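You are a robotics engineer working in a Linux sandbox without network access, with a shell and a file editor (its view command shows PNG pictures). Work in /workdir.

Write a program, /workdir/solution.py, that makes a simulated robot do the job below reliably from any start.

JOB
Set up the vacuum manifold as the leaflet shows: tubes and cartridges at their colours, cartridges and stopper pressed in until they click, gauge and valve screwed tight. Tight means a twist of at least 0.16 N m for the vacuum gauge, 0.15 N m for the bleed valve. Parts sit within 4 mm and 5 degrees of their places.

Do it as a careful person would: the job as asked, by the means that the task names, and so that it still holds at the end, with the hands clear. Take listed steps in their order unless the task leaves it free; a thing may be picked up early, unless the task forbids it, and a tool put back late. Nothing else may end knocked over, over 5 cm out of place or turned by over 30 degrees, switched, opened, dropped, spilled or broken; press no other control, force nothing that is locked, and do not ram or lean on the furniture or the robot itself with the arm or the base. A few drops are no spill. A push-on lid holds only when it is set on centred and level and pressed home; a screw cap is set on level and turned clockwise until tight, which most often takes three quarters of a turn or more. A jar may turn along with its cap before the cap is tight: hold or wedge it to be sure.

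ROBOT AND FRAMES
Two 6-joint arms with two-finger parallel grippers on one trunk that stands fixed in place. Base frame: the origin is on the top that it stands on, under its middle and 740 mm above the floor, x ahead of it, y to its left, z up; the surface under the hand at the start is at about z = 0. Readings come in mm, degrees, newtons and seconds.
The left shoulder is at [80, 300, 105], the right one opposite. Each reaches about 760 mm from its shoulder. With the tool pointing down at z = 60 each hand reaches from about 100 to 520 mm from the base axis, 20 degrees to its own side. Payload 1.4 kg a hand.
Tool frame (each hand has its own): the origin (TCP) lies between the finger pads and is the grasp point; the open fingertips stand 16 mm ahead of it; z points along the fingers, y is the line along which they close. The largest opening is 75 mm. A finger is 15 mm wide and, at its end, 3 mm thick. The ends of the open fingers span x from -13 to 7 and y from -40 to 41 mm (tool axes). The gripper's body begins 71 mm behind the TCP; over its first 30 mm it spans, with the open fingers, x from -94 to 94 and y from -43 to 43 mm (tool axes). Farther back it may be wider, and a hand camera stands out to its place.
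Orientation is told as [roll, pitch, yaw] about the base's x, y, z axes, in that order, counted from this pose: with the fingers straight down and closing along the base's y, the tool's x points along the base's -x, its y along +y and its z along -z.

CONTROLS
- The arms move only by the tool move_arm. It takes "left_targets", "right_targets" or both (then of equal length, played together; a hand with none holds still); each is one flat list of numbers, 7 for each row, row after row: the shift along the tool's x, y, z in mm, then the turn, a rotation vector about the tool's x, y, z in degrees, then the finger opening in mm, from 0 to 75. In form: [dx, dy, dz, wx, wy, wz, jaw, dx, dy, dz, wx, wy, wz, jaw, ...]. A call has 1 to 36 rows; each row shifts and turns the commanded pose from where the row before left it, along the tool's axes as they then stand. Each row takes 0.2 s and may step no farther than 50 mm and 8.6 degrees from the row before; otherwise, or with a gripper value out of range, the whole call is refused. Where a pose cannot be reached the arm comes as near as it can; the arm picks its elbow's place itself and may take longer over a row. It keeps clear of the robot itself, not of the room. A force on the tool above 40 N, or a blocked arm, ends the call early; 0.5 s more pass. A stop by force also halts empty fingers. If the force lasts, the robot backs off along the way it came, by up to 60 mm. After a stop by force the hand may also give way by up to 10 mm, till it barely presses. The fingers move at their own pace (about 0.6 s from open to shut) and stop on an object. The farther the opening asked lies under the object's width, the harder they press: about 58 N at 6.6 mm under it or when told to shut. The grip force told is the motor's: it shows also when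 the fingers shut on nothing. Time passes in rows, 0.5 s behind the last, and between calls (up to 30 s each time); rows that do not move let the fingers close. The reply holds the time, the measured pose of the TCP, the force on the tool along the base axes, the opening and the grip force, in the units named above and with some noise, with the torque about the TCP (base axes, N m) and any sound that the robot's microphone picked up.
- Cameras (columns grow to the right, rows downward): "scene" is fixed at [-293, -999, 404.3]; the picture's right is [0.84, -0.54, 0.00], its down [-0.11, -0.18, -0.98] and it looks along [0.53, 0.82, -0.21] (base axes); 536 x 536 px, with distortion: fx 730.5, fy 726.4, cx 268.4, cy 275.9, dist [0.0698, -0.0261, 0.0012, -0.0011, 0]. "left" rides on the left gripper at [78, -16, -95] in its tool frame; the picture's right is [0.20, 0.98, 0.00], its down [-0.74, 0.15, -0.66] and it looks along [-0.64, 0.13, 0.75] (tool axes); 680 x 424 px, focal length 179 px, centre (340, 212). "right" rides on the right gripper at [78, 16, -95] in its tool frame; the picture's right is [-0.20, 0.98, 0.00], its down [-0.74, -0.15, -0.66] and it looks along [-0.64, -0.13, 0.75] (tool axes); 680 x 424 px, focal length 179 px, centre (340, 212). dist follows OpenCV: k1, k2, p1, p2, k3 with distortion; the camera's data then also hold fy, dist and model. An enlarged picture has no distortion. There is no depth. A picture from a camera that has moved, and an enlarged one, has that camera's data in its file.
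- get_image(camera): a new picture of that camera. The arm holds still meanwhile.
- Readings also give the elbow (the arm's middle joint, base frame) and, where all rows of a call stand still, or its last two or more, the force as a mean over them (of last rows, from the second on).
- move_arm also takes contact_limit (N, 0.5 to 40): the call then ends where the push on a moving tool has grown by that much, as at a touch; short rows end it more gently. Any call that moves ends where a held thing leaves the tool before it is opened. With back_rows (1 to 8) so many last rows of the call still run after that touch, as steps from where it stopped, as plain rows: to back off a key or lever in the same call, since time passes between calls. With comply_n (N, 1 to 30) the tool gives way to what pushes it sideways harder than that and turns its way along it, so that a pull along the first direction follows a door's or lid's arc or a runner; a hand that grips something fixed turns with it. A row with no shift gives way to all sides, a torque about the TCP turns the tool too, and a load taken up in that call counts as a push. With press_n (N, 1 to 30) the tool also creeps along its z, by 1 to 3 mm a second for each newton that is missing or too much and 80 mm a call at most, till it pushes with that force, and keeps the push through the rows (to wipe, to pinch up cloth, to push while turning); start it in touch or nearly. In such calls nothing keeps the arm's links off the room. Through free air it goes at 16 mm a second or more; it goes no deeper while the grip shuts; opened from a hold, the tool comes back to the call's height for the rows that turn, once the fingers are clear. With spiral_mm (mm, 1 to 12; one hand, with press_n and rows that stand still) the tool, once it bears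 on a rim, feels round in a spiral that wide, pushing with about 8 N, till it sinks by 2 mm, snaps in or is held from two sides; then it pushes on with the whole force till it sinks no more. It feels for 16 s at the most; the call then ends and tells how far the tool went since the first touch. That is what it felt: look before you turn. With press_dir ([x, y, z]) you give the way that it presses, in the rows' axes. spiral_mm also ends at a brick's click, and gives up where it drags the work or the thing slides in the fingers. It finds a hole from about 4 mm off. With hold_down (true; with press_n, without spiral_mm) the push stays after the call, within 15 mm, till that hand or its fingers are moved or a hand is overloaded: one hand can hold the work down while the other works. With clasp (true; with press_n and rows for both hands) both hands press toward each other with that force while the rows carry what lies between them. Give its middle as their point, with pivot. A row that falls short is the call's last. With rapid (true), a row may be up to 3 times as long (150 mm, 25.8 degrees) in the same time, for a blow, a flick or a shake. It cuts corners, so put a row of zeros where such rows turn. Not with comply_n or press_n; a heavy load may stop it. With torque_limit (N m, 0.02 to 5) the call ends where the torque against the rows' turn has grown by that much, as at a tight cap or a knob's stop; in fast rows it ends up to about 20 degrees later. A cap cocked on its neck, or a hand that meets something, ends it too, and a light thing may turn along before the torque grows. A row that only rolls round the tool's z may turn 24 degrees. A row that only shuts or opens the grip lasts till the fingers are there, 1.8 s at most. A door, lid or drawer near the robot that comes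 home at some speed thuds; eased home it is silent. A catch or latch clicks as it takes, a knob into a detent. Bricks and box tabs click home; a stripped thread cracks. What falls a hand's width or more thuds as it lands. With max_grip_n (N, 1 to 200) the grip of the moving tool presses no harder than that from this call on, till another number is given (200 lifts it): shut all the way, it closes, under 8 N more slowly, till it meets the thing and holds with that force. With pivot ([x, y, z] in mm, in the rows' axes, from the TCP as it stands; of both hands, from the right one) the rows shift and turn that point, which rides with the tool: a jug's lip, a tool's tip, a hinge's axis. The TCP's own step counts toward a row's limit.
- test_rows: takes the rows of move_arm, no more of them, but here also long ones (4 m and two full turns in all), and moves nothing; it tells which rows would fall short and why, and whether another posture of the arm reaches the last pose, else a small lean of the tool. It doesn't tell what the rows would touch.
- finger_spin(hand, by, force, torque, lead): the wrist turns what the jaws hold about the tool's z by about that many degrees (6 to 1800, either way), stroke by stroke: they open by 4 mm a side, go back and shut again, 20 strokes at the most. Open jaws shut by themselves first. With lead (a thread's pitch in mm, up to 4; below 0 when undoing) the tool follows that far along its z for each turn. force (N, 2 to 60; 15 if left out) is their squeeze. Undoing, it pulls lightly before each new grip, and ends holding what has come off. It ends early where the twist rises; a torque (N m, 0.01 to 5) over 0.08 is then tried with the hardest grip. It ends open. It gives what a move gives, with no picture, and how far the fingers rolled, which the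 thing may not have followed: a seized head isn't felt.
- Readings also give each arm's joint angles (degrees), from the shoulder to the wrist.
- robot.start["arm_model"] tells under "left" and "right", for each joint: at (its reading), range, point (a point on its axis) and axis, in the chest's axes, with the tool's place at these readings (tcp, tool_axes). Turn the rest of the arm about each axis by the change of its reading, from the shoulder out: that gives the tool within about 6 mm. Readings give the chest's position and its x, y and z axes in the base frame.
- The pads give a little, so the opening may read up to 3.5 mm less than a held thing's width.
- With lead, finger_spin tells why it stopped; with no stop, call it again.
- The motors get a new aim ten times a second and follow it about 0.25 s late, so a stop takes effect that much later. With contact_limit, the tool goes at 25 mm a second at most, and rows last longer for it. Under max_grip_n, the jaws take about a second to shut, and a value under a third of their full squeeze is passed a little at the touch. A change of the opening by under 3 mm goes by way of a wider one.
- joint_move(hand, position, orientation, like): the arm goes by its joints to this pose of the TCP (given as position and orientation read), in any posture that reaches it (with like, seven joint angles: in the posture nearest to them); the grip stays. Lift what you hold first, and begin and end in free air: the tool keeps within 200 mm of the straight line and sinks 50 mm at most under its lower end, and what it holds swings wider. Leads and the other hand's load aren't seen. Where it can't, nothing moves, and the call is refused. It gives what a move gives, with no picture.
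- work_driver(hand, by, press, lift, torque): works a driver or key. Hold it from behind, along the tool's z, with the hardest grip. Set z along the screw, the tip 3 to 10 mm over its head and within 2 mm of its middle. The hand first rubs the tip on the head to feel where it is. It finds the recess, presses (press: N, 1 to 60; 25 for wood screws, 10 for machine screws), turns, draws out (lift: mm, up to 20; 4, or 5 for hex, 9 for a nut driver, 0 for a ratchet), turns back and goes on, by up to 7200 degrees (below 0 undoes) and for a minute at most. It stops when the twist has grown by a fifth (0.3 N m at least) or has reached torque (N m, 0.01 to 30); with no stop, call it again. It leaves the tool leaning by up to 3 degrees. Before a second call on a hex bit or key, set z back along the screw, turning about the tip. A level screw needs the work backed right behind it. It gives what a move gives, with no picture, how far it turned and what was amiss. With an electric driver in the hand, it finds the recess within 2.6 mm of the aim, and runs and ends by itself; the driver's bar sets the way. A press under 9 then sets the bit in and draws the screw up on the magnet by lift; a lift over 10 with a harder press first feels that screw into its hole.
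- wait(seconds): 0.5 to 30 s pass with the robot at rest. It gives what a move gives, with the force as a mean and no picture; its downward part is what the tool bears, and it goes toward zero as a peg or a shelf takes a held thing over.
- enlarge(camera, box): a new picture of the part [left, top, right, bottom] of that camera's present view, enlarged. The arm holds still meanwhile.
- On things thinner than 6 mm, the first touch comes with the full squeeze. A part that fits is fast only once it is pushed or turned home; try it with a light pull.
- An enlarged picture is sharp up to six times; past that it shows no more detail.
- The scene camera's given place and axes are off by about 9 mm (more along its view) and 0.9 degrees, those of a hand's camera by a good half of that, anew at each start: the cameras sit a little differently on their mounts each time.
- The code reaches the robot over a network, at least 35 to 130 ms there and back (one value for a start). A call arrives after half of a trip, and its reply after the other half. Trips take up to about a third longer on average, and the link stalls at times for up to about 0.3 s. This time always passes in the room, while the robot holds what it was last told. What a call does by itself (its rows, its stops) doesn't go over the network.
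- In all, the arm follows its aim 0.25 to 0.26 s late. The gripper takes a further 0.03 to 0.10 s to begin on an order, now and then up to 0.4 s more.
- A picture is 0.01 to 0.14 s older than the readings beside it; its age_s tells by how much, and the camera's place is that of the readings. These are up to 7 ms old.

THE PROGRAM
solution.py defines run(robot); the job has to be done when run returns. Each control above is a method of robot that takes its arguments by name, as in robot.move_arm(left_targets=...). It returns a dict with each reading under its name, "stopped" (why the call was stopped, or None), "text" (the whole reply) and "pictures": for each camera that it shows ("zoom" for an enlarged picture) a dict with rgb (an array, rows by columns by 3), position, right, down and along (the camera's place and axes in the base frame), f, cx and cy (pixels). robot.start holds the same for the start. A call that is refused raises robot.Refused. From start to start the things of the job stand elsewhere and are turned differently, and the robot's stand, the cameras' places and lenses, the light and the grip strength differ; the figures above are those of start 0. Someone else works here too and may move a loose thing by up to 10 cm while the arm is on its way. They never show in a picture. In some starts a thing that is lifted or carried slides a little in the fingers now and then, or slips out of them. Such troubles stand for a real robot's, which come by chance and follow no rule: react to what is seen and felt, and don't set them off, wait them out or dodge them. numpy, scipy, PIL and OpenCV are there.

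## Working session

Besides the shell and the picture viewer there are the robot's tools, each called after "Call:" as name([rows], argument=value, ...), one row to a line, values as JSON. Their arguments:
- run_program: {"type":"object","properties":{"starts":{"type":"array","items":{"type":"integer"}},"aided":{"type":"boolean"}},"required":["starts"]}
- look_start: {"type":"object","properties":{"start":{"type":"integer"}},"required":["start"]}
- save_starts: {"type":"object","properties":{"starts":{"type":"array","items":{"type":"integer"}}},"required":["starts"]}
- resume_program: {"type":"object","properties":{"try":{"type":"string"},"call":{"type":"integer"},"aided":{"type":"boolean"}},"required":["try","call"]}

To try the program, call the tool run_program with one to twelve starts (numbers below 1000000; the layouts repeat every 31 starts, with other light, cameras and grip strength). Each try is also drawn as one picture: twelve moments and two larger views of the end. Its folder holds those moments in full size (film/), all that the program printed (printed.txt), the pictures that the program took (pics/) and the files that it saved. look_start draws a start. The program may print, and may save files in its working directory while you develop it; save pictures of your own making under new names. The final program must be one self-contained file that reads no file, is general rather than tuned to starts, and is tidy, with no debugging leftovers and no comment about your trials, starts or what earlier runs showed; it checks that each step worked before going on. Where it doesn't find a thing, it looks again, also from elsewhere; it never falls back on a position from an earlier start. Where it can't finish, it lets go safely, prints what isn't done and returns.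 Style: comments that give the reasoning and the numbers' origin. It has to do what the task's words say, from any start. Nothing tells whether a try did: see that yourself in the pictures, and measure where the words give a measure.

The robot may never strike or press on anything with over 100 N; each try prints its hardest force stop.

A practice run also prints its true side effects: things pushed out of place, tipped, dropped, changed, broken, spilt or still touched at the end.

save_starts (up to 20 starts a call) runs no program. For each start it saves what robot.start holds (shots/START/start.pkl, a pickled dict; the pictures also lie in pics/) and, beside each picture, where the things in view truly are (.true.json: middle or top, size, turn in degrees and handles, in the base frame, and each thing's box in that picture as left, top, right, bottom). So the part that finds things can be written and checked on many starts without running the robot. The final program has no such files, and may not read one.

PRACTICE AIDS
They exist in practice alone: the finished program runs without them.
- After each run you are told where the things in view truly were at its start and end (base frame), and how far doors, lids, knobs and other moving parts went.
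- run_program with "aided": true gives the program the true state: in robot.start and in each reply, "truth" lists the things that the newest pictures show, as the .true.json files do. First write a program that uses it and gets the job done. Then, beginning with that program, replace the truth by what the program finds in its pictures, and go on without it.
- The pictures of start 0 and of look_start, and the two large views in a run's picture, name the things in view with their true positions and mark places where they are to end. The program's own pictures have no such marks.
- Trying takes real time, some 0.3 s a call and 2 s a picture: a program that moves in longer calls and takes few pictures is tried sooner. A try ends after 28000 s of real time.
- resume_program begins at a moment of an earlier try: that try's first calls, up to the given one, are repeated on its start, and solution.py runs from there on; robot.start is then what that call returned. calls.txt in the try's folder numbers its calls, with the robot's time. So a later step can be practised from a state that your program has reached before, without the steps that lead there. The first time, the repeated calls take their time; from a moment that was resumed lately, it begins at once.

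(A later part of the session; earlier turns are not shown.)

```bash
cd /workdir && wc src/*.py && cat dev/conf.py && cat src/j_job.py
```

```text
   220   1091   7955 src/a_geo.py
   319   2303  17390 src/b_vision.py
   189   1174   7906 src/c_parts.py
   101    733   5810 src/d_calib.py
   199   1588  11442 src/e_room.py
   351   2385  19601 src/f_arm.py
   674   4585  38583 src/g_find.py
   260   2193  15124 src/h_plan.py
   449   2758  22895 src/j_job.py
   116    550   5323 src/y_dev.py
    51    155   1517 src/z_dev.py
  2929  19515 153546 total
RESUME, SURVEY = None, True
# ---------------------------------------------------------------------------------------------
# The job

STEPS = (("rack",), ("tube",), ("lid",), ("gauge", "valve"), ("stopcock", "stopper"), ("cartridge",))
PATIENCE = 14  # how often one thing may be taken up
# Squeeze (N) for the thin-walled parts; all else takes the full one.
SQUEEZE = {"tube": 20, "cartridge": 30}
# The pads slip at a twist of about squeeze times radius: with these, at 0.45 N m, so no thread is overloaded.
SCREW_SQUEEZE = {"valve": 37, "gauge": 24}
TIGHT = 0.27  # N m: the 0.16 that the job asks for, and 0.11 for the joints' friction in the reading
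# Where a tip is tried, in mm from where its hole shows: there twice, then around it.
AIMS = [(0, 0), (0, 0), (1.4, 0), (-1.4, 0), (0, 1.4), (0, -1.4)]


class Job:
    def __init__(self, robot):
        self.room, self.calibration = Room(), Calibration()
        self.arms = [Arm(robot, name, self.room, self.calibration) for name in ("left", "right")]
        self.arms[0].other, self.arms[1].other = self.arms[1], self.arms[0]
        self.finder = Finder(self.arms, self.room, self.calibration)
        self.goes = collections.Counter()

    def prepare(self):
        """Draws the arms in, measures the cameras on their mounts and finds everything."""
        for arm in self.arms:
            arm.jaw = 75.0
            arm.travel(PARK)
            for change in (0, 25, -25):
                if change:
                    arm.travel(PARK + (0, 0, 0, -12, change, change))
                if arm.find_fingers():
                    break
        self.finder.find_all()
        self.choose_asides()

    def choose_asides(self):
        """Each arm waits swung outward, as far as the walls leave it room."""
        for arm in self.arms:
            options = PARK + np.outer((-65, -50, -35, -20, 0), (1, 0, 0, 0, 0, 0))
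            gaps = arm.clearance(forward(arm.side, options), 75)
            arm.aside = options[np.minimum(gaps, ROOMY + 10).argmax()]

    # Where things belong

    def goals(self, thing):
        if thing.kind in ("rack", "lid"):  # the tank stands across the robot's view, its -y to the front
            tank, z = self.room.one("tank"), TANK_FLOOR if thing.kind == "rack" else TANK_TOP - LID_LIP
            return [Place(tank.pose @ slide(0, 0, z), tank, TANK_TOP - z, final=True)]
        # Where the fingers cannot go down into the tank, a tube slides the last bit through the rack.
        return [Place(slide(0, 0, up) @ pose, seat, depth - up, ANY_SPIN, up / 6, True)
                for seat, pose, depth in self.finder.sockets(thing.kind, thing.colour) if self.room.vacant(pose, thing)
                for up in ((1.5, 8, 16, 26) if thing.kind == "tube" else (0,))]

    def socket(self, thing):
        """The goal in which a part already stands, if any."""
        if thing.seat is not None and thing.seat.kind in ("rack", "lid"):
            return next((p for p in self.goals(thing) if norm(thing.pose[:3, 3] - p.pose[:3, 3]) < 8), None)
        return None

    def stopovers(self, thing):
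        holes = [] if thing.kind in LANDMARKS else self.finder.holes(thing.kind)
        return stopovers(thing, self.room, holes, self.arms[0].random)

    def plan(self, thing):
        """The next carry of a thing: (cost, arm, grip, tool pose, place)."""
        socket, best = self.socket(thing), None
        for tries, enough in ((0, 12), (4000, 22), (16000, 0)):
            option = plan(self.arms, thing, [socket] if socket else self.goals(thing), lambda: self.stopovers(thing), tries)
            best = option if best is None or option[0] < best[0] else best
            if best[0] < enough or thing.seat is not None or thing.kind in LANDMARKS:
                break
        return best

    def askew(self, stopcock):
        """By how much a standing stopcock has to be turned for its lever to face the labels."""
        return wrap(heading(stopcock.seat.pose[:3, 0]) - heading(stopcock.pose[:3, 0]))

    # Taking and leaving

    def pick(self, arm, thing, grip, tool):
        """Takes hold of a thing."""
        if abs(arm.other.posture - arm.other.aside).max() > 5:
            arm.other.travel(arm.other.aside)
        thing.tried.append((arm.side, grip))
        arm.jaw = grip.opening
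        arm.travel(tool @ slide(0, 0, -STANDOFF))
        before, fresh, thing.fresh = thing.middle, thing.fresh, False
        if not self.finder.check(arm, thing) and not fresh:
            raise Lost(thing, "does not show at its place")
        if norm(thing.middle - before) > 9:
            raise Trouble(f"the {thing.name} has moved")
        tools = resting(thing, thing.pose).poses() @ inv(grip.pose)
        tool = tools[distance(tools, tool)[1].argmin()]
        flipped = thing.kind == "stopcock" and (tool @ grip.pose)[:3, 1] @ thing.pose[:3, 1] < 0
        pose = tool @ grip.pose @ turn(Z, 180 * flipped)
        tool = slide(0, 0, max(0, 1.0 - arm.lowest(tool, grip.opening))) @ tool
        arm.creep([tool @ slide(0, 0, -back) for back in (30, 20, 12, 6)])
        miss = arm.step(tool)
        if miss[2] > 2 and arm.lowest(tool, grip.opening) < 6:  # the table is a little higher than it seemed
            tool, pose = slide(0, 0, miss[2] + 0.5) @ np.array([tool, pose])
            miss = arm.step(tool)
        if norm(miss) > 3.5:
            raise Trouble(f"something holds the {arm.name} hand back")
        arm.jaws(0, max_grip_n=SQUEEZE.get(thing.kind, 200))
        say("   closed", arm.width, "of", grip.width, "grip", arm.squeeze)  #dbg
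        if not grip.width - 4.5 < arm.width < grip.width + 2:
            arm.jaws(grip.opening)
            raise Lost(thing, "was missed by the fingers")
        arm.held, arm.choice, arm.closed = thing, grip, arm.width
        arm.grip = inv(tool) @ pose
        arm.grips = [arm.grip]

    def lift(self, arm):
        thing = arm.held
        depth, thing.seat, thing.depth, thing.landmark = thing.depth, None, 0.0, None
        arm.line(slide(0, 0, depth + LIFT) @ arm.tool, 10.0)
        self.finder.check_grip(arm)

    def bring(self, arm, place):
        """Takes the held thing to above a place. Returns the pose that it is to have there."""
        thing = arm.held
        costs = rate(arm, thing, place, [arm.choice.at(arm.grip)])[0]
        if not np.isfinite(costs.min()):
            costs = rate(arm, thing, place, [arm.choice])[0]
        if thing.kind == "stopcock" and place.final:  # spares some turning afterwards
            costs += 1.5 * (place.spins != 0) + abs(wrap(place.spins)) / 60
        pose, seat = place.poses()[costs.argmin()], place.seat
        arm.travel(slide(0, 0, place.depth + LIFT) @ pose @ inv(arm.grip))
        self.finder.check_grip(arm)
        if seat is not None and seat.kind != "tank":
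            relative = inv(seat.pose) @ pose
            if not self.finder.check_large(arm, seat, 4):
                say("   seat unseen")  #dbg
            pose = seat.pose @ relative
        return pose

    def leave(self, arm, thing, place, pose):
        """Lets go, draws the fingers back and makes sure that the thing stands or lies as it should."""
        arm.held = None
        arm.jaws(arm.choice.opening)
        arm.line(arm.tool @ slide(0, 0, -STANDOFF))
        thing.seat, thing.depth, thing.tried = place.seat, place.depth, []
        if thing.kind in LANDMARKS:
            thing.pose = levelled(thing.pose, pose[2, 3])
        elif thing.kind == "tube" and place.final:
            thing.pose = self.goals(thing)[0].pose @ slide(0, 0, -1.5)
        elif place.seat is not None:
            thing.pose = pose
        thing.done = place.final and thing.kind != "stopcock"
        if place.seat is not None and place.seat.kind == "tank":
            return self.check_seating(arm, thing, pose)
        if not self.finder.check(arm, thing):
            raise Lost(thing, "does not show where it was left")
        say("   left", thing.name, thing.pose[:3, 3] - pose[:3, 3])  #dbg

    def check_seating(self, arm, thing, pose):
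        """The rack or the lid is in if no corner is more than 3.5 mm too high: on the rim it would be 6 or more."""
        fit = self.finder.check_large(arm, thing)
        if not fit:
            raise Lost(thing, "does not show where it was left")
        offsets = put(inv(pose) @ fit.pose, corners((-100, -45, 0), (100, 45, 0)))
        say("   seating", offsets.mean(0), offsets[::2, 2])  #dbg
        thing.done = offsets[:, 2].max() < 3.5 and norm(offsets.mean(0)[:2]) < 5

    # Putting in

    def lay(self, arm, pose):
        """Sets the held thing down on the table."""
        arm.creep([slide(0, 0, height) @ pose @ inv(arm.grip) for height in (10, 6)])
        for height in (3, 0.3):
            if arm.step(slide(0, 0, height) @ pose @ inv(arm.grip))[2] > 2:
                break

    def sink(self, arm, pose, top, bottom):
        """Lowers the held thing from one height above its pose to another. Returns whether nothing stopped it."""
        heights = [top - 4, top - 9] + list(np.arange(top - 16, bottom, -16))
        for height in [h for h in heights if h > bottom + 1] + [bottom]:
            lag = arm.step(slide(0, 0, height) @ pose @ inv(arm.grip))[2]
            if lag > 4.5 and not self.wiggle(arm, pose, height + lag - 4.5):
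                return False
        return True

    def wiggle(self, arm, pose, height):
        """Circles and twists a thing that has caught on a rim, bearing lightly on it. Returns whether it went in."""
        phase = np.linspace(0, 4 * np.pi, 21)
        radius = 2.5 * np.sin(phase / 4)
        twist = np.sin(1.5 * phase) * (1 if arm.held.kind in LANDMARKS else 7)
        poses = slide(np.c_[radius * np.cos(phase), radius * np.sin(phase), 0 * phase + height]) @ pose @ turn(Z, twist)
        arm.send(arm.as_read(poses @ inv(arm.grip)) @ arm.bias)
        say("   wiggled", arm.held.pose[:3, 3] - pose[:3, 3] - height * Z)  #dbg
        return arm.held.pose[2, 3] - pose[2, 3] - height < 2.2

    def press_home(self, arm, pose):
        """Pushes ever harder, and no further than to the click. Returns whether it clicked."""
        for height, force in ((3, 0), (0, 0), (-1, 2.5), (-1, 5), (-1, 7.5), (-1, 10)):
            if arm.clicked or norm(arm.push(slide(0, 0, height) @ pose @ inv(arm.grip), force)[:2]) > 4.5:
                break
        if arm.clicked:
            arm.step(pose @ inv(arm.grip))
        return arm.clicked

    def insert(self, arm, place, pose):
        """Puts the held part into a hole. Returns its pose there.

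        A picture tells well where the tip is across the sight line, and poorly where along it. So the tip
        comes down along that line: then it meets the hole whatever its distance from the camera.
        """
        thing, kind = arm.held, arm.held.kind
        mouth = place.seat.pose[2, 3] + RACK_TOP - pose[2, 3] if place.seat.kind == "rack" else place.depth
        sight = (arm.tool @ arm.eye)[:3, 3] - thing.pose[:3, 3]
        slope = unit(sight * (1, 1, 0)) * min(norm(sight[:2]) / max(sight[2], 1), 0.6) * (kind != "tube") + Z
        clicks = place.final and kind in ("stopper", "cartridge")
        bottom = 3 if clicks else 1.5 if place.final and kind in THREADS else 0  # a thread begins 3 mm up
        arm.clicked = False

        def tool_at(height, aim):
            return slide(mouth * Z + height * slope) @ aim @ inv(arm.grip)

        for k, offset in enumerate(AIMS):
            if k or mouth < place.depth:
                arm.line(slide(0, 0, mouth + 17) @ pose @ inv(arm.grip), 10.0)
            arm.creep([tool_at(height, pose) for height in (12, 7.5)])
            seen = self.finder.take_aim(arm, place.seat, pose)
            aim = slide(*offset, 0) @ seen
            arm.creep([tool_at(height, aim) for height in (4.5, 2)])
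            arm.step(tool_at(-1, aim))
            if (kind == "cartridge" and clicks or self.sink(arm, aim, mouth, bottom)) and (
                    not clicks or self.press_home(arm, aim)):
                return seen
            say("   BLOCKED")  #dbg
        arm.line(slide(0, 0, place.depth + LIFT) @ pose @ inv(arm.grip), 10.0)
        raise Trouble(f"the {thing.name} does not go into its hole")

    def ease_in(self, arm, place, pose):
        """Brings the rack or the lid into the tank's mouth, which leaves it only a millimetre or two.

        Its near corner dips in first, well inside; then it is drawn against both walls and levelled.
        """
        signs = np.sign(put(inv(pose), arm_base(arm.side))[:2])
        corner = np.r_[signs * (100, 41), 0]

        def tool_at(inward, depth, lean):
            tilt = turn(X, -signs[1] * 5 * lean, corner) @ turn(Y, signs[0] * 2 * lean, corner)
            return pose @ slide(*(-signs * inward), place.depth - depth) @ tilt @ inv(arm.grip)

        for inward in (5, 8, 3):
            arm.creep([tool_at(inward, depth, 1) for depth in (-10, -6, -2)])
            for args in ((inward, 3.5, 1), (-5, 3.5, 1), (-5, 4, 0.5), (-4, 4.5, 0)):
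                arm.step(tool_at(*args))
            if arm.held.kind == "lid":
                if arm.step(tool_at(0, place.depth + 2, 0))[2] < 4:
                    return
            elif arm.step(tool_at(-2, 11, 0))[2] < 4.5 and self.sink(arm, pose, place.depth - 11, 0):
                return
            say("   BLOCKED")  #dbg
            arm.line(tool_at(0, -LIFT, 0), 10.0)
            self.finder.check_grip(arm)
        raise Trouble(f"the {arm.held.name} does not go into the tank")

    # Turning

    def screw(self, arm, pose):
        """Turns the held gauge or valve clockwise, stroke by stroke, until it is tight.

        Within the arms' reach the fingers can hardly ever point straight down at the lid, so the wrist's
        own roll is of no use: the whole hand swings round the thread.
        """
        thing, bias = arm.held, arm.bias
        _, last, first = arcs(arm, thing, pose, [arm.choice.at(arm.grip)])[0]
        first, last, turned = max(first, 0), min(last, 0), 0
        say("   arc", first, last)  #dbg
        if first - last < 25:
            raise Trouble(f"there is no room to turn the {thing.name}")
        arm.swing(pose, first, 1.5)
        while turned < 2200:  # twice the thread's three turns
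            arm.held, arm.jaw, arm.bias = thing, 0.0, bias
            # The fingers take hold 2 mm up, and so bear on the thread with some 3 N; more if it does not take.
            height = 0 if turned < 1300 else -3
            stopped = arm.swing(pose, last, height, torque_limit=0.24, max_grip_n=SCREW_SQUEEZE[thing.kind])["stopped"]
            turned += max(first - arm.spin(pose), 30)
            say("   stroke", round(turned), "Tz", arm.torque[2], "F", arm.force, thing.pose[:3, 3] - pose[:3, 3], arm.width, arm.squeeze)  #dbg
            tight = False
            if stopped and arm.spin(pose) > last + 8:  # a stop takes the load off: the twist is built up again
                arm.swing(pose, max(last, arm.spin(pose) - 15), height, still=3)
                tight = arm.torque[2] > TIGHT
                say("   confirm Tz", arm.torque[2])  #dbg
            arm.held, arm.jaw = None, min(75.0, arm.choice.opening + 5)
            arm.swing(pose, 0 if tight else first, 2)
            if tight:
                return
            if turned < 250:  # not yet held by its thread, it must not be pushed askew
                arm.creep([slide(0, 0, 2) @ pose @ turn(Z, first) @ inv(arm.grip)] * 2)
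        thing.pose, thing.seat, thing.depth = pose, self.room.one("lid"), 10.0
        raise Lost(thing, "does not get tight")

    def face_front(self, thing, place):
        """Turns a stopcock in its port, as far toward the front as one stroke goes."""
        wanted = self.askew(thing)
        options = [(cost + abs(wanted - np.clip(wanted, least, most)) / 12 + 2 * ((arm.side, grip) in thing.tried),
                    arm, grip, least, most) for arm in self.arms
                   for grip, (cost, least, most) in zip(TWIST_GRIPS, arcs(arm, thing, thing.pose, TWIST_GRIPS))]
        cost, arm, grip, least, most = min(options, key=lambda option: option[0])
        say("twist", round(wanted), arm.name, grip.slant, grip.width, least, most, round(cost, 1))  #dbg
        if not np.isfinite(cost):
            raise Trouble("no grip turns the stopcock")
        self.pick(arm, thing, grip, thing.pose @ inv(grip.pose))
        pose = levelled(thing.pose, thing.pose[2, 3])
        angle = np.clip(self.askew(thing), least - 3, most + 3)
        arm.swing(pose, angle, 0)
        if abs(angle - arm.spin(pose)) > 0.8:
            arm.swing(pose, 2 * angle - arm.spin(pose), 0)
        self.leave(arm, thing, place, pose @ turn(Z, arm.spin(pose)))

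    # The whole

    def deliver(self, arm, place):
        """Takes the held thing to a place and leaves it there."""
        thing, pose = arm.held, self.bring(arm, place)
        if place.seat is None:
            self.lay(arm, pose)
        elif place.seat.kind == "tank":
            self.ease_in(arm, place, pose)
        else:
            pose = self.insert(arm, place, pose)
        if place.final and thing.kind in THREADS:
            self.screw(arm, pose)
        self.leave(arm, thing, place, pose)

    def advance(self, thing):
        """Takes a thing one step nearer to being done."""
        socket = self.socket(thing)
        if socket and thing.kind in ("tube", "stopcock"):
            thing.done = thing.kind == "tube" or abs(self.askew(thing)) < 2.5
            say("   askew", round(self.askew(thing), 1))  #dbg
            return thing.done or self.face_front(thing, socket)
        arm, grip, tool, place = self.plan(thing)
        self.pick(arm, thing, grip, tool)
        if socket and place.final:  # it only has to be made fast
            pose = frame(thing.pose[:3, :3], socket.pose[:3, 3])
            if thing.kind in THREADS:
                self.screw(arm, pose)
            else:
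                arm.clicked = False
                if not self.press_home(arm, pose):
                    arm.step(pose @ inv(arm.grip))
            return self.leave(arm, thing, place, pose)
        self.lift(arm)
        self.deliver(arm, place)

    def put_down(self, arm):
        """Leaves the held thing at the handiest free place."""
        thing, grip = arm.held, arm.choice.at(arm.grip)
        if thing.seat is not None:  # it has not been lifted
            return self.leave(arm, thing, Place(thing.pose, thing.seat, thing.depth), thing.pose)
        if arm.clearance(arm.tool[None], arm.width, arm.load)[0] < 8:
            arm.line(slide(0, 0, 25) @ arm.tool, 10.0)
        places = sorted(self.stopovers(thing), key=lambda place: rate(arm, thing, place, [grip], False).min())
        for place in places[:40]:
            if np.isfinite(rate(arm, thing, place, [grip]).min()):
                tried = thing.tried
                self.deliver(arm, place)
                thing.tried = tried
                return
        raise Trouble(f"there is no place to put the {thing.name} down")

    def recover(self, trouble):
        """Frees the hands and finds again what was lost."""
        for _ in range(4):
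            say("TROUBLE", trouble)  #dbg
            print(DEV["calls"], trouble)  #dbg
            try:
                for arm in self.arms:
                    if arm.held is not None:
                        self.put_down(arm)
                    else:
                        arm.retreat()
                if isinstance(trouble, Lost):
                    self.finder.refind(trouble.thing, trouble.dropped)
                return
            except Trouble as further:
                trouble = further if isinstance(further, Lost) or not isinstance(trouble, Lost) else trouble
        raise trouble

    def complete(self, kinds):
        """Does one step of the leaflet: first what is begun, then what stands upright, last what gave trouble."""
        while True:
            things = [t for t in self.room.things if t.kind in kinds and not t.done]
            if not things:
                break
            thing = min(things, key=lambda t: (not self.socket(t), len(t.tried), t.seat is None))
            self.goes[thing.name] += 1 / (5 if thing.kind == "stopcock" else 1)
            if self.goes[thing.name] > PATIENCE:
                raise Trouble(f"the {thing.name} does not get into its place")
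            try:
                self.advance(thing)
            except Trouble as trouble:
                if DEV["skip"](self, thing, trouble): continue  #dbg
                self.recover(trouble)
            DEV["mark"](self, thing)  #dbg
        if any(kind in kinds for kind, _ in self.finder.missing()):
            raise Trouble("a part was not found")

    def review(self):
        """Looks at each part on the lid once more. What is not as it should be counts as not done."""
        lid = self.room.one("lid")
        arm = self.finder.nearest_arm(lid.middle)
        self.finder.look_at(arm, put(lid.pose, corners((-100, -30, LID_TOP), (100, 30, 110))), 260, along=unit(X - Z))
        for thing in [t for t in self.room.things if t.seat is lid]:
            if not self.finder.check(arm, thing):
                self.recover(Lost(thing, "does not show at its place"))
            say("REVIEW", thing.name, put(inv(lid.pose), thing.pose[:3, 3]), angle_between(thing.pose[:3, 2], Z).round(1), round(self.askew(thing), 1) if thing.kind == "stopcock" and thing.seat else "")  #dbg

    def undone(self):
        """Names of all that is not done."""
        return ([t.name for t in self.room.things if not t.done and any(t.kind in kinds for kinds in STEPS)]
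                + [" ".join(filter(None, key[::-1])) + " (not found)" for key in self.finder.missing()]
                + [kind + " (not found)" for kind in LANDMARKS if self.room.one(kind) is None])

    def assemble(self):
        if not all(map(self.room.one, ("tank", "rack", "lid"))):
            raise Trouble("the manifold was not found")
        for _ in range(3):
            for kinds in STEPS:
                self.complete(kinds)
            self.review()
            if all(t.done for kinds in STEPS for t in self.room.things if t.kind in kinds):
                return

    def withdraw(self):
        """Leaves both hands empty and away from the work."""
        for arm in self.arms:
            try:
                if arm.held is not None:
                    self.put_down(arm)
                arm.retreat()
                arm.travel(arm.aside)
            except Trouble as trouble:
                print("while withdrawing:", trouble)


def run(robot):
    job = Job(robot)
    try:
        job.prepare()
        job.assemble()
    except (Trouble, robot.Refused) as trouble:
        print("stopped:", trouble)
    job.withdraw()
    print("not done: " + ", ".join(job.undone()) if job.undone() else "the manifold is set up")
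```

```bash
cd /workdir && cat src/h_plan.py
```

```text
# ---------------------------------------------------------------------------------------------
# Choosing grips, and places to set a thing down where no single grip serves both ends

STANDOFF = 40.0  # the fingers come and go along their own axis from so far
LIFT = 14.0  # a thing is lifted so far clear of where it rested
ANY_SPIN = np.arange(0, 360, 10)


class Grip:
    """A way to hold a thing: its pose in the tool frame.

    The fingers close on the point at; slant is the angle between them and the thing's downward
    axis, positive with its tip on the camera's side. The point lies ahead of the TCP by ahead or,
    for a thing that lies on the table, so that the fingertips pass its axis by bite.
    """

    def __init__(self, at, width, slant, cost, spin=0, ahead=None, bite=None, gap=4.5):
        if bite is not None:
            sine, cosine = abs(math.sin(math.radians(slant))), abs(math.cos(math.radians(slant)))
            ahead = (16 * sine + 6 * cosine - bite) / sine
        self.point, self.lying = vec(1, 0, ahead), bite is not None
        self.pose = slide(self.point) @ turn(Y, slant + 180) @ turn(Z, spin) @ slide(-vec(*at))
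        self.width, self.opening, self.slant, self.cost = width, min(75.0, width + 2 * gap), slant, cost
        self.way = Z  # along which the fingers come and go

    def at(self, pose):
        """The same grip with the thing at a measured pose."""
        grip = copy.copy(self)
        grip.pose = pose
        return grip


class Grab(Grip):
    """A makeshift hold on a thing in a tight spot, only good for taking it to an open place.

    The fingers straddle it at any angle; as they close, they turn it into line with the pads.
    """

    def __init__(self, rest, tool, centre, opening, way, endwise):
        super().__init__((0, 0, 0), 0, 0, 0, ahead=12)
        self.opening, self.way, self.tool = opening, way, inv(rest) @ tool
        axis = rest[:3, 2]
        swing = EYE if endwise else turn(Z, wrap(2 * (heading(tool[:3, 1]) + 90 - heading(axis))) / 2, centre)
        self.pose = inv(tool) @ slide(0, 0, -1) @ swing @ rest


def grips_for(kind):
    """Steep grips cost least, since with them the camera looks down on the work."""
    def standing(z, width, slants, ahead=6, cost=0.0, spin=0):
        return [Grip((0, 0, z), width, a, cost + abs(a) / 40, spin, ahead) for a in slants]

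    def lying(z, width, height):
        return [Grip((0, 0, z), width, a, 1.0, bite=min(height - 1.8, 10))
                for a in (62, 68, 75, 83, 92, 103, 115, 127, 138, -42, -50, -60, -70, -80, -92, -105, -117)]

    steep = np.arange(-30, 53, 7.5)
    if kind == "rack":
        return [Grip((0, 14, 90), 17.3, a, abs(a) / 40, spin, ahead=4, gap=8)
                for a in (-15, 0, 10, 20, 30, 40, 50) for spin in range(0, 360, 15)]
    if kind == "lid":  # across its fin or, less firmly, by the fin's ends
        return [Grip((0, 15, 31), 50.6 if spin % 180 else 13, a, abs(a) / 40 + (spin % 180 > 0), spin, ahead=6, gap=9)
                for a in steep for spin in (0, 90, 180, 270)]
    if kind == "tube":
        return standing(90, 15.8, steep, 8) + lying(84, 15.8, 8)
    if kind == "cartridge":  # by its flange, or by the barrel with the fingers clear of the flange
        return standing(75, 20.8, steep, 8) + lying(38, 15.5, 8.5)
    if kind == "stopcock":  # by the ends of its cross barrel
        return standing(33, 22, steep, 8) + lying(30, 22, 6.5)
    if kind == "stopper":
        return standing(32, 14.8, steep, 8) + lying(30, 14.8, 7.4)
    if kind == "valve":
        return standing(34, 25.8, steep) + lying(33.5, 25.8, 12.9)
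    return standing(42, 42, steep) + lying(42, 42, 21) + standing(42, 42, range(128, 233, 13), 9, -3)


GRIPS = {kind: grips_for(kind) for kind in ("rack", "lid", "tube", "cartridge", "stopcock", "stopper", "valve", "gauge")}
# To turn a standing stopcock: by the ends of its cross barrel, or across its body.
TWIST_GRIPS = [Grip((0, 0, z), width, a, abs(a) / 40, spin + half, ahead=8) for z, width, spin in ((33, 22, 0), (38, 13, 90))
               for half in (0, 180) for a in (-15, 0, 10, 20, 30, 40, 50)]


class Place:
    """Where a thing rests or could rest: in a seat, so deep. It may as well be spun about its axis by any of spins."""

    def __init__(self, pose, seat=None, depth=0.0, spins=(0,), cost=0.0, final=False):
        self.pose, self.seat, self.depth, self.spins = pose, seat, depth, np.array(spins)
        self.cost, self.final = cost, final

    def poses(self):
        return self.pose @ turn(Z, self.spins)


def resting(thing, pose, seat=None, depth=0.0, cost=0.0):
    """The place with the spins that make no difference to a grip. A stopcock rolls into line between the pads."""
    spins = {"rack": (0,), "lid": (0,), "stopcock": (0, 180)}.get(thing.kind, ANY_SPIN)
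    if thing.kind not in LANDMARKS and abs(pose[2, 2]) < 0.3:  # counted from straight above
        pose = pose @ turn(Z, heading(pose[2, :2]))
        spins = np.add.outer((0, 180), (0, -8, 8, -16, 16, -25, 25)).ravel()
    return Place(pose, seat, depth, spins, cost)


def stages(tools, depth, ways=Z):
    """The poses that the hand goes through at a place: at it, drawn back, lifted."""
    return np.stack([tools, tools @ slide(-STANDOFF * ways), slide(0, 0, depth + LIFT) @ tools,
                     tools @ slide(-STANDOFF / 2 * ways), slide(0, 0, (depth + LIFT) / 2) @ tools])


def rate(arm, thing, place, grips, careful=True):
    """Cost of each grip at a place, with each spin; infinite where the arm cannot take it."""
    tools = place.poses() @ inv(np.array([g.pose for g in grips]))[:, None]
    ways = np.broadcast_to(np.array([g.way for g in grips])[:, None], tools.shape[:2] + (3,))
    costs = np.full(tools.shape[:2], np.inf)
    allowed = (tools[..., 2, 2] < 0.1) & np.array([[place.seat is None or not isinstance(g, Grab)] for g in grips])
    if allowed.any():
        spare = margin(inverse(arm.side, stages(tools[allowed], place.depth, ways[allowed])[:3 if careful else 1])).min(0)
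        costs[allowed] = np.where(spare > 3, np.maximum(16 - spare, 0) / 8, np.inf) + 4 * tools[allowed][:, 2, 1] ** 2
    for opening in {g.opening for g in grips} if careful else ():
        some = np.isfinite(costs) & (vec(*[g.opening for g in grips]) == opening)[:, None]
        costs[some] += np.where(arm.lowest(tools[some], opening) > 0.3, 0, np.inf)
        some &= np.isfinite(costs)
        if some.any():
            gaps = arm.clearance(stages(tools[some], place.depth, ways[some]).reshape(-1, 4, 4), opening,
                                 ignore=(thing,), alone=True).reshape(5, -1).min(0)
            costs[some] += np.where(gaps > 1.2, np.maximum(8 - gaps, 0) ** 2 / 12, np.inf)
    # Held at a flat angle over a hole, a thing would have the camera below the hole's rim.
    slants = abs(vec(*[g.slant for g in grips]))
    extra = vec(*[g.cost / 2 for g in grips]) + np.clip(slants - 62, 0, 33) ** 2 / 80 * (place.seat is not None)
    if place.final and thing.kind in ("cartridge", "gauge", "valve"):  # the wrist gives way to a push from the side
        extra += np.clip(slants - 38, 0, 30) / 4 + 5 * (vec(*[g.lying for g in grips]) > 0)
    if place.final and thing.kind in THREADS:  # long strokes save time
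        extra += 24 / np.maximum(np.isfinite(costs).sum(1), 1) - 2
    return costs + place.cost + extra[:, None]


def grabs(arm, thing, count):
    """The best of so many random ways to get a slim thing between the fingers: [(cost, grab)]."""
    rest, length, skin = resting(thing, thing.pose).pose, thing.model.length, shell(thing.model, 3)
    r = arm.random.uniform(-1, 1, (7, count))
    tools = turn(Z, 180 * r[0]) @ turn(X, 35 * r[1]) @ turn(Y, 62 * r[2]) @ TOOL_DOWN
    stations = length / 2 + (length / 2 - 3) * r[3]
    centres = put(rest, np.outer(stations, Z))
    tools[:, :3, 3] = centres - tools[:, :3, :3] @ (1, 0, 12)
    keep = margin(inverse(arm.side, tools)) > 0
    r, tools, stations, centres = r[:, keep], tools[keep], stations[keep], centres[keep]
    across = tools[:, :3, 1]
    down = unit(across * across[:, 2:] - Z)  # in the plane of the pads
    zs, backs, _ = np.array(FINGER[::-1], float).T

    def bites():
        """How far the fingertips reach down past the thing's axis."""
        return ((put(tools, [(7, 0, 16), (-5, 0, 16)]) - centres[:, None]) * down[:, None]).sum(-1).max(1)

    tools = slide(down * (6.5 + 3.5 * r[4] - bites())[:, None]) @ tools
    for _ in range(2):  # as wide as what lies between the pads, as deep as the table allows
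        x, y, z = np.moveaxis(put(inv(tools) @ rest, skin), -1, 0)
        inside = (z < 18) & (x < 9) & (x > np.interp(z, zs, backs) - 2)
        lo, hi = np.where(inside, y, 99).min(1), np.where(inside, y, -99).max(1)
        gaps = 3.5 + 1.5 * r[5]
        openings = np.clip(4 * np.ceil((hi - lo + 2 * gaps) / 4), 4, 76)
        tools = tools @ slide(np.outer((lo + hi) / 2, Y))
        for opening in np.unique(openings):
            some = openings == opening
            rise = np.maximum(0.6 - arm.lowest(tools[some], opening), 0)
            tools[some] = slide(down[some] * (rise / down[some, 2])[:, None]) @ tools[some]
    # A thing slides into line if both pads meet its sides; it can also be taken by its two ends.
    skew = np.degrees(np.arcsin(np.minimum(abs(across @ rest[:3, 2]), 0.999)))
    short = (7 + 6 * np.sin(np.radians(skew))) / np.cos(np.radians(skew)) - np.minimum(stations, length - stations)
    sidewise, endwise = (skew / 35) ** 2 + np.maximum(short, 0) / 3, 2 + ((90 - skew) / 10) ** 2
    costs = np.minimum(sidewise, endwise) + np.maximum(4.5 - bites(), 0) ** 2 / 2 + 4 * across[:, 2] ** 2 + (5 - gaps) / 2
    ways = unit(Z + np.clip(1 + 3 * r[6], 0, 3)[:, None] ** 2 * (down[:, None] @ tools[:, :3, :3])[:, 0])
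    poses = stages(tools, 0, ways)
    spare = margin(inverse(arm.side, poses[:3])).min(0)
    costs += np.where((spare > 1.5) & (bites() > 2) & (hi > lo) & (openings < 76), np.maximum(12 - spare, 0) / 6, np.inf)
    for stage in (poses[:1], poses[1:]):
        for opening in np.unique(openings[costs < 12]):
            some = (openings == opening) & (costs < 12)
            gaps = arm.clearance(stage[:, some].reshape(-1, 4, 4), opening, ignore=(thing,), alone=True)
            gaps = gaps.reshape(len(stage), -1).min(0)
            costs[some] += np.where(gaps > -1, np.maximum(7 - gaps, 0) ** 2 / 16, np.inf)
    return [(costs[k], Grab(rest, tools[k], centres[k], openings[k], ways[k], endwise[k] < sidewise[k]))
            for k in np.argsort(costs)[:6] if costs[k] < 20]


def arcs(arm, thing, pose, grips):
    """For each grip on a standing thing: its cost, and the least and the greatest angle to which it can turn it."""
    costs = rate(arm, thing, Place(pose, thing.seat, -LIFT, np.arange(-180, 181, 5)), grips)
    back, forth = (5 * np.cumprod(np.isfinite(half), 1).sum(1) - 5 for half in (costs[:, 36::-1], costs[:, 36:]))
    return list(zip(costs[:, 36], -back, forth))


def stopovers(thing, room, holes, random):
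    """Free holes, and places on the bare table with room around them."""
    places = [resting(thing, pose, seat, depth) for seat, pose, depth in holes if room.vacant(pose, thing)]
    rests = [EYE] if thing.kind in LANDMARKS else [slide(-thing.model.length / 2, 0, 0) @ thing.model.rests[0]]
    spots = np.c_[random.uniform((90, -450), (520, 850), (2500, 2)), np.zeros(2500)]
    spots[:800] = (thing.pose[:3, 3] + random.normal(size=(800, 3)) * 40) * (1, 1, 0)
    poses = slide(spots) @ turn(Z, random.uniform(0, 360, len(spots))) @ rests[0]
    points = shell(thing.model)
    points = points[put(rests[0], points)[:, 2] < 25][::2]
    world = (put(poses, points) * (1, 1, 0) + 9 * Z).reshape(-1, 3)
    gaps = room.distance(world, np.zeros(len(world)), (thing,), TRUNK + FEET, table=False).reshape(len(poses), -1).min(1)
    roomy = np.flatnonzero(gaps > (9 if thing.kind in LANDMARKS else 22))
    # A round part may roll once it is laid down, so a hole is better for it.
    return places + [resting(thing, poses[k], cost=1.5 + max(0, 20 - gaps[k]) / 10 + 3 * (thing.kind == "tube"))
                     for k in random.permutation(roomy)[:200]]


def plan(arms, thing, goals, find_stopovers, tries=0):
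    """The cheapest chain of carries to one of the goals, with the best of so many grabs as a first one.

    Returns (cost, arm, grip, tool pose, next place).
    """
    places = [resting(thing, thing.pose, thing.seat, thing.depth)] + goals
    makeshifts = [grabs(arm, thing, tries) if tries else [] for arm in arms]
    options = [(arm, grip) for arm, found in zip(arms, makeshifts) for grip in GRIPS[thing.kind] + [g for _, g in found]]

    def rated(place, careful):
        return np.concatenate([rate(arm, thing, place, [g for a, g in options if a is arm], careful) for arm in arms])

    tables = [rated(place, True) for place in places]
    for k, (arm, grip) in enumerate(options):
        if isinstance(grip, Grab):
            tables[0][k] = next(cost for found in makeshifts for cost, grab in found if grab is grip)
        # What went wrong is better not done the same way again.
        tables[0][k] += 2.5 * sum(arm.side == side and grip.width == tried.width and abs(grip.slant - tried.slant) < 12
                                  for side, tried in thing.tried)
    costs, checked = np.array([t.min(1) for t in tables]), set(range(len(places)))
    ends = slice(1, len(places))
    if (costs[0] + costs[ends]).min() > 6.5 and np.isfinite(costs[0]).any():
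        places += find_stopovers()
        costs = np.array([*costs, *(rated(place, False).min(1) for place in places[len(costs):])])
    while True:
        # Backward from the goals: what the rest costs with each grip in hand, then from each place.
        rest, nexts = np.full(len(places), np.inf), []
        rest[ends] = 0
        for _ in range(3):
            onward = (costs + rest[:, None]).min(0)
            grip = (costs + onward).argmin(1)
            nexts.insert(0, (grip, (costs + rest[:, None]).argmin(0)[grip]))
            total = (costs + onward).min(1)
            rest = total + 3.0  # each further carry is a further chance to fail
            rest[ends] = 0
        if not np.isfinite(total[0]):
            return np.inf, None, None, None, None
        chain = [0]
        for _, place in nexts:
            if not 0 < chain[-1] < ends.stop:
                chain.append(place[chain[-1]])
        if set(chain) <= checked:
            break
        for k in set(chain) - checked:
            costs[k] = rated(places[k], True).min(1)
            checked.add(k)
    first = nexts[0][0][0]
    arm, grip = options[first]
    tool = (places[0].pose @ grip.tool if isinstance(grip, Grab)
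            else places[0].poses()[tables[0][first].argmin()] @ inv(grip.pose))
    say("plan", thing.name, round(total[0], 1), "hops", len(chain) - 1, arm.name, "slant", grip.slant, "w", grip.width, grip.opening, "first", round(costs[0][first], 1))  #dbg
    DEV["cost"] = total[0], costs[0][first], len(chain) - 1  #dbg
    return total[0], arm, grip, tool, places[chain[1]]
```

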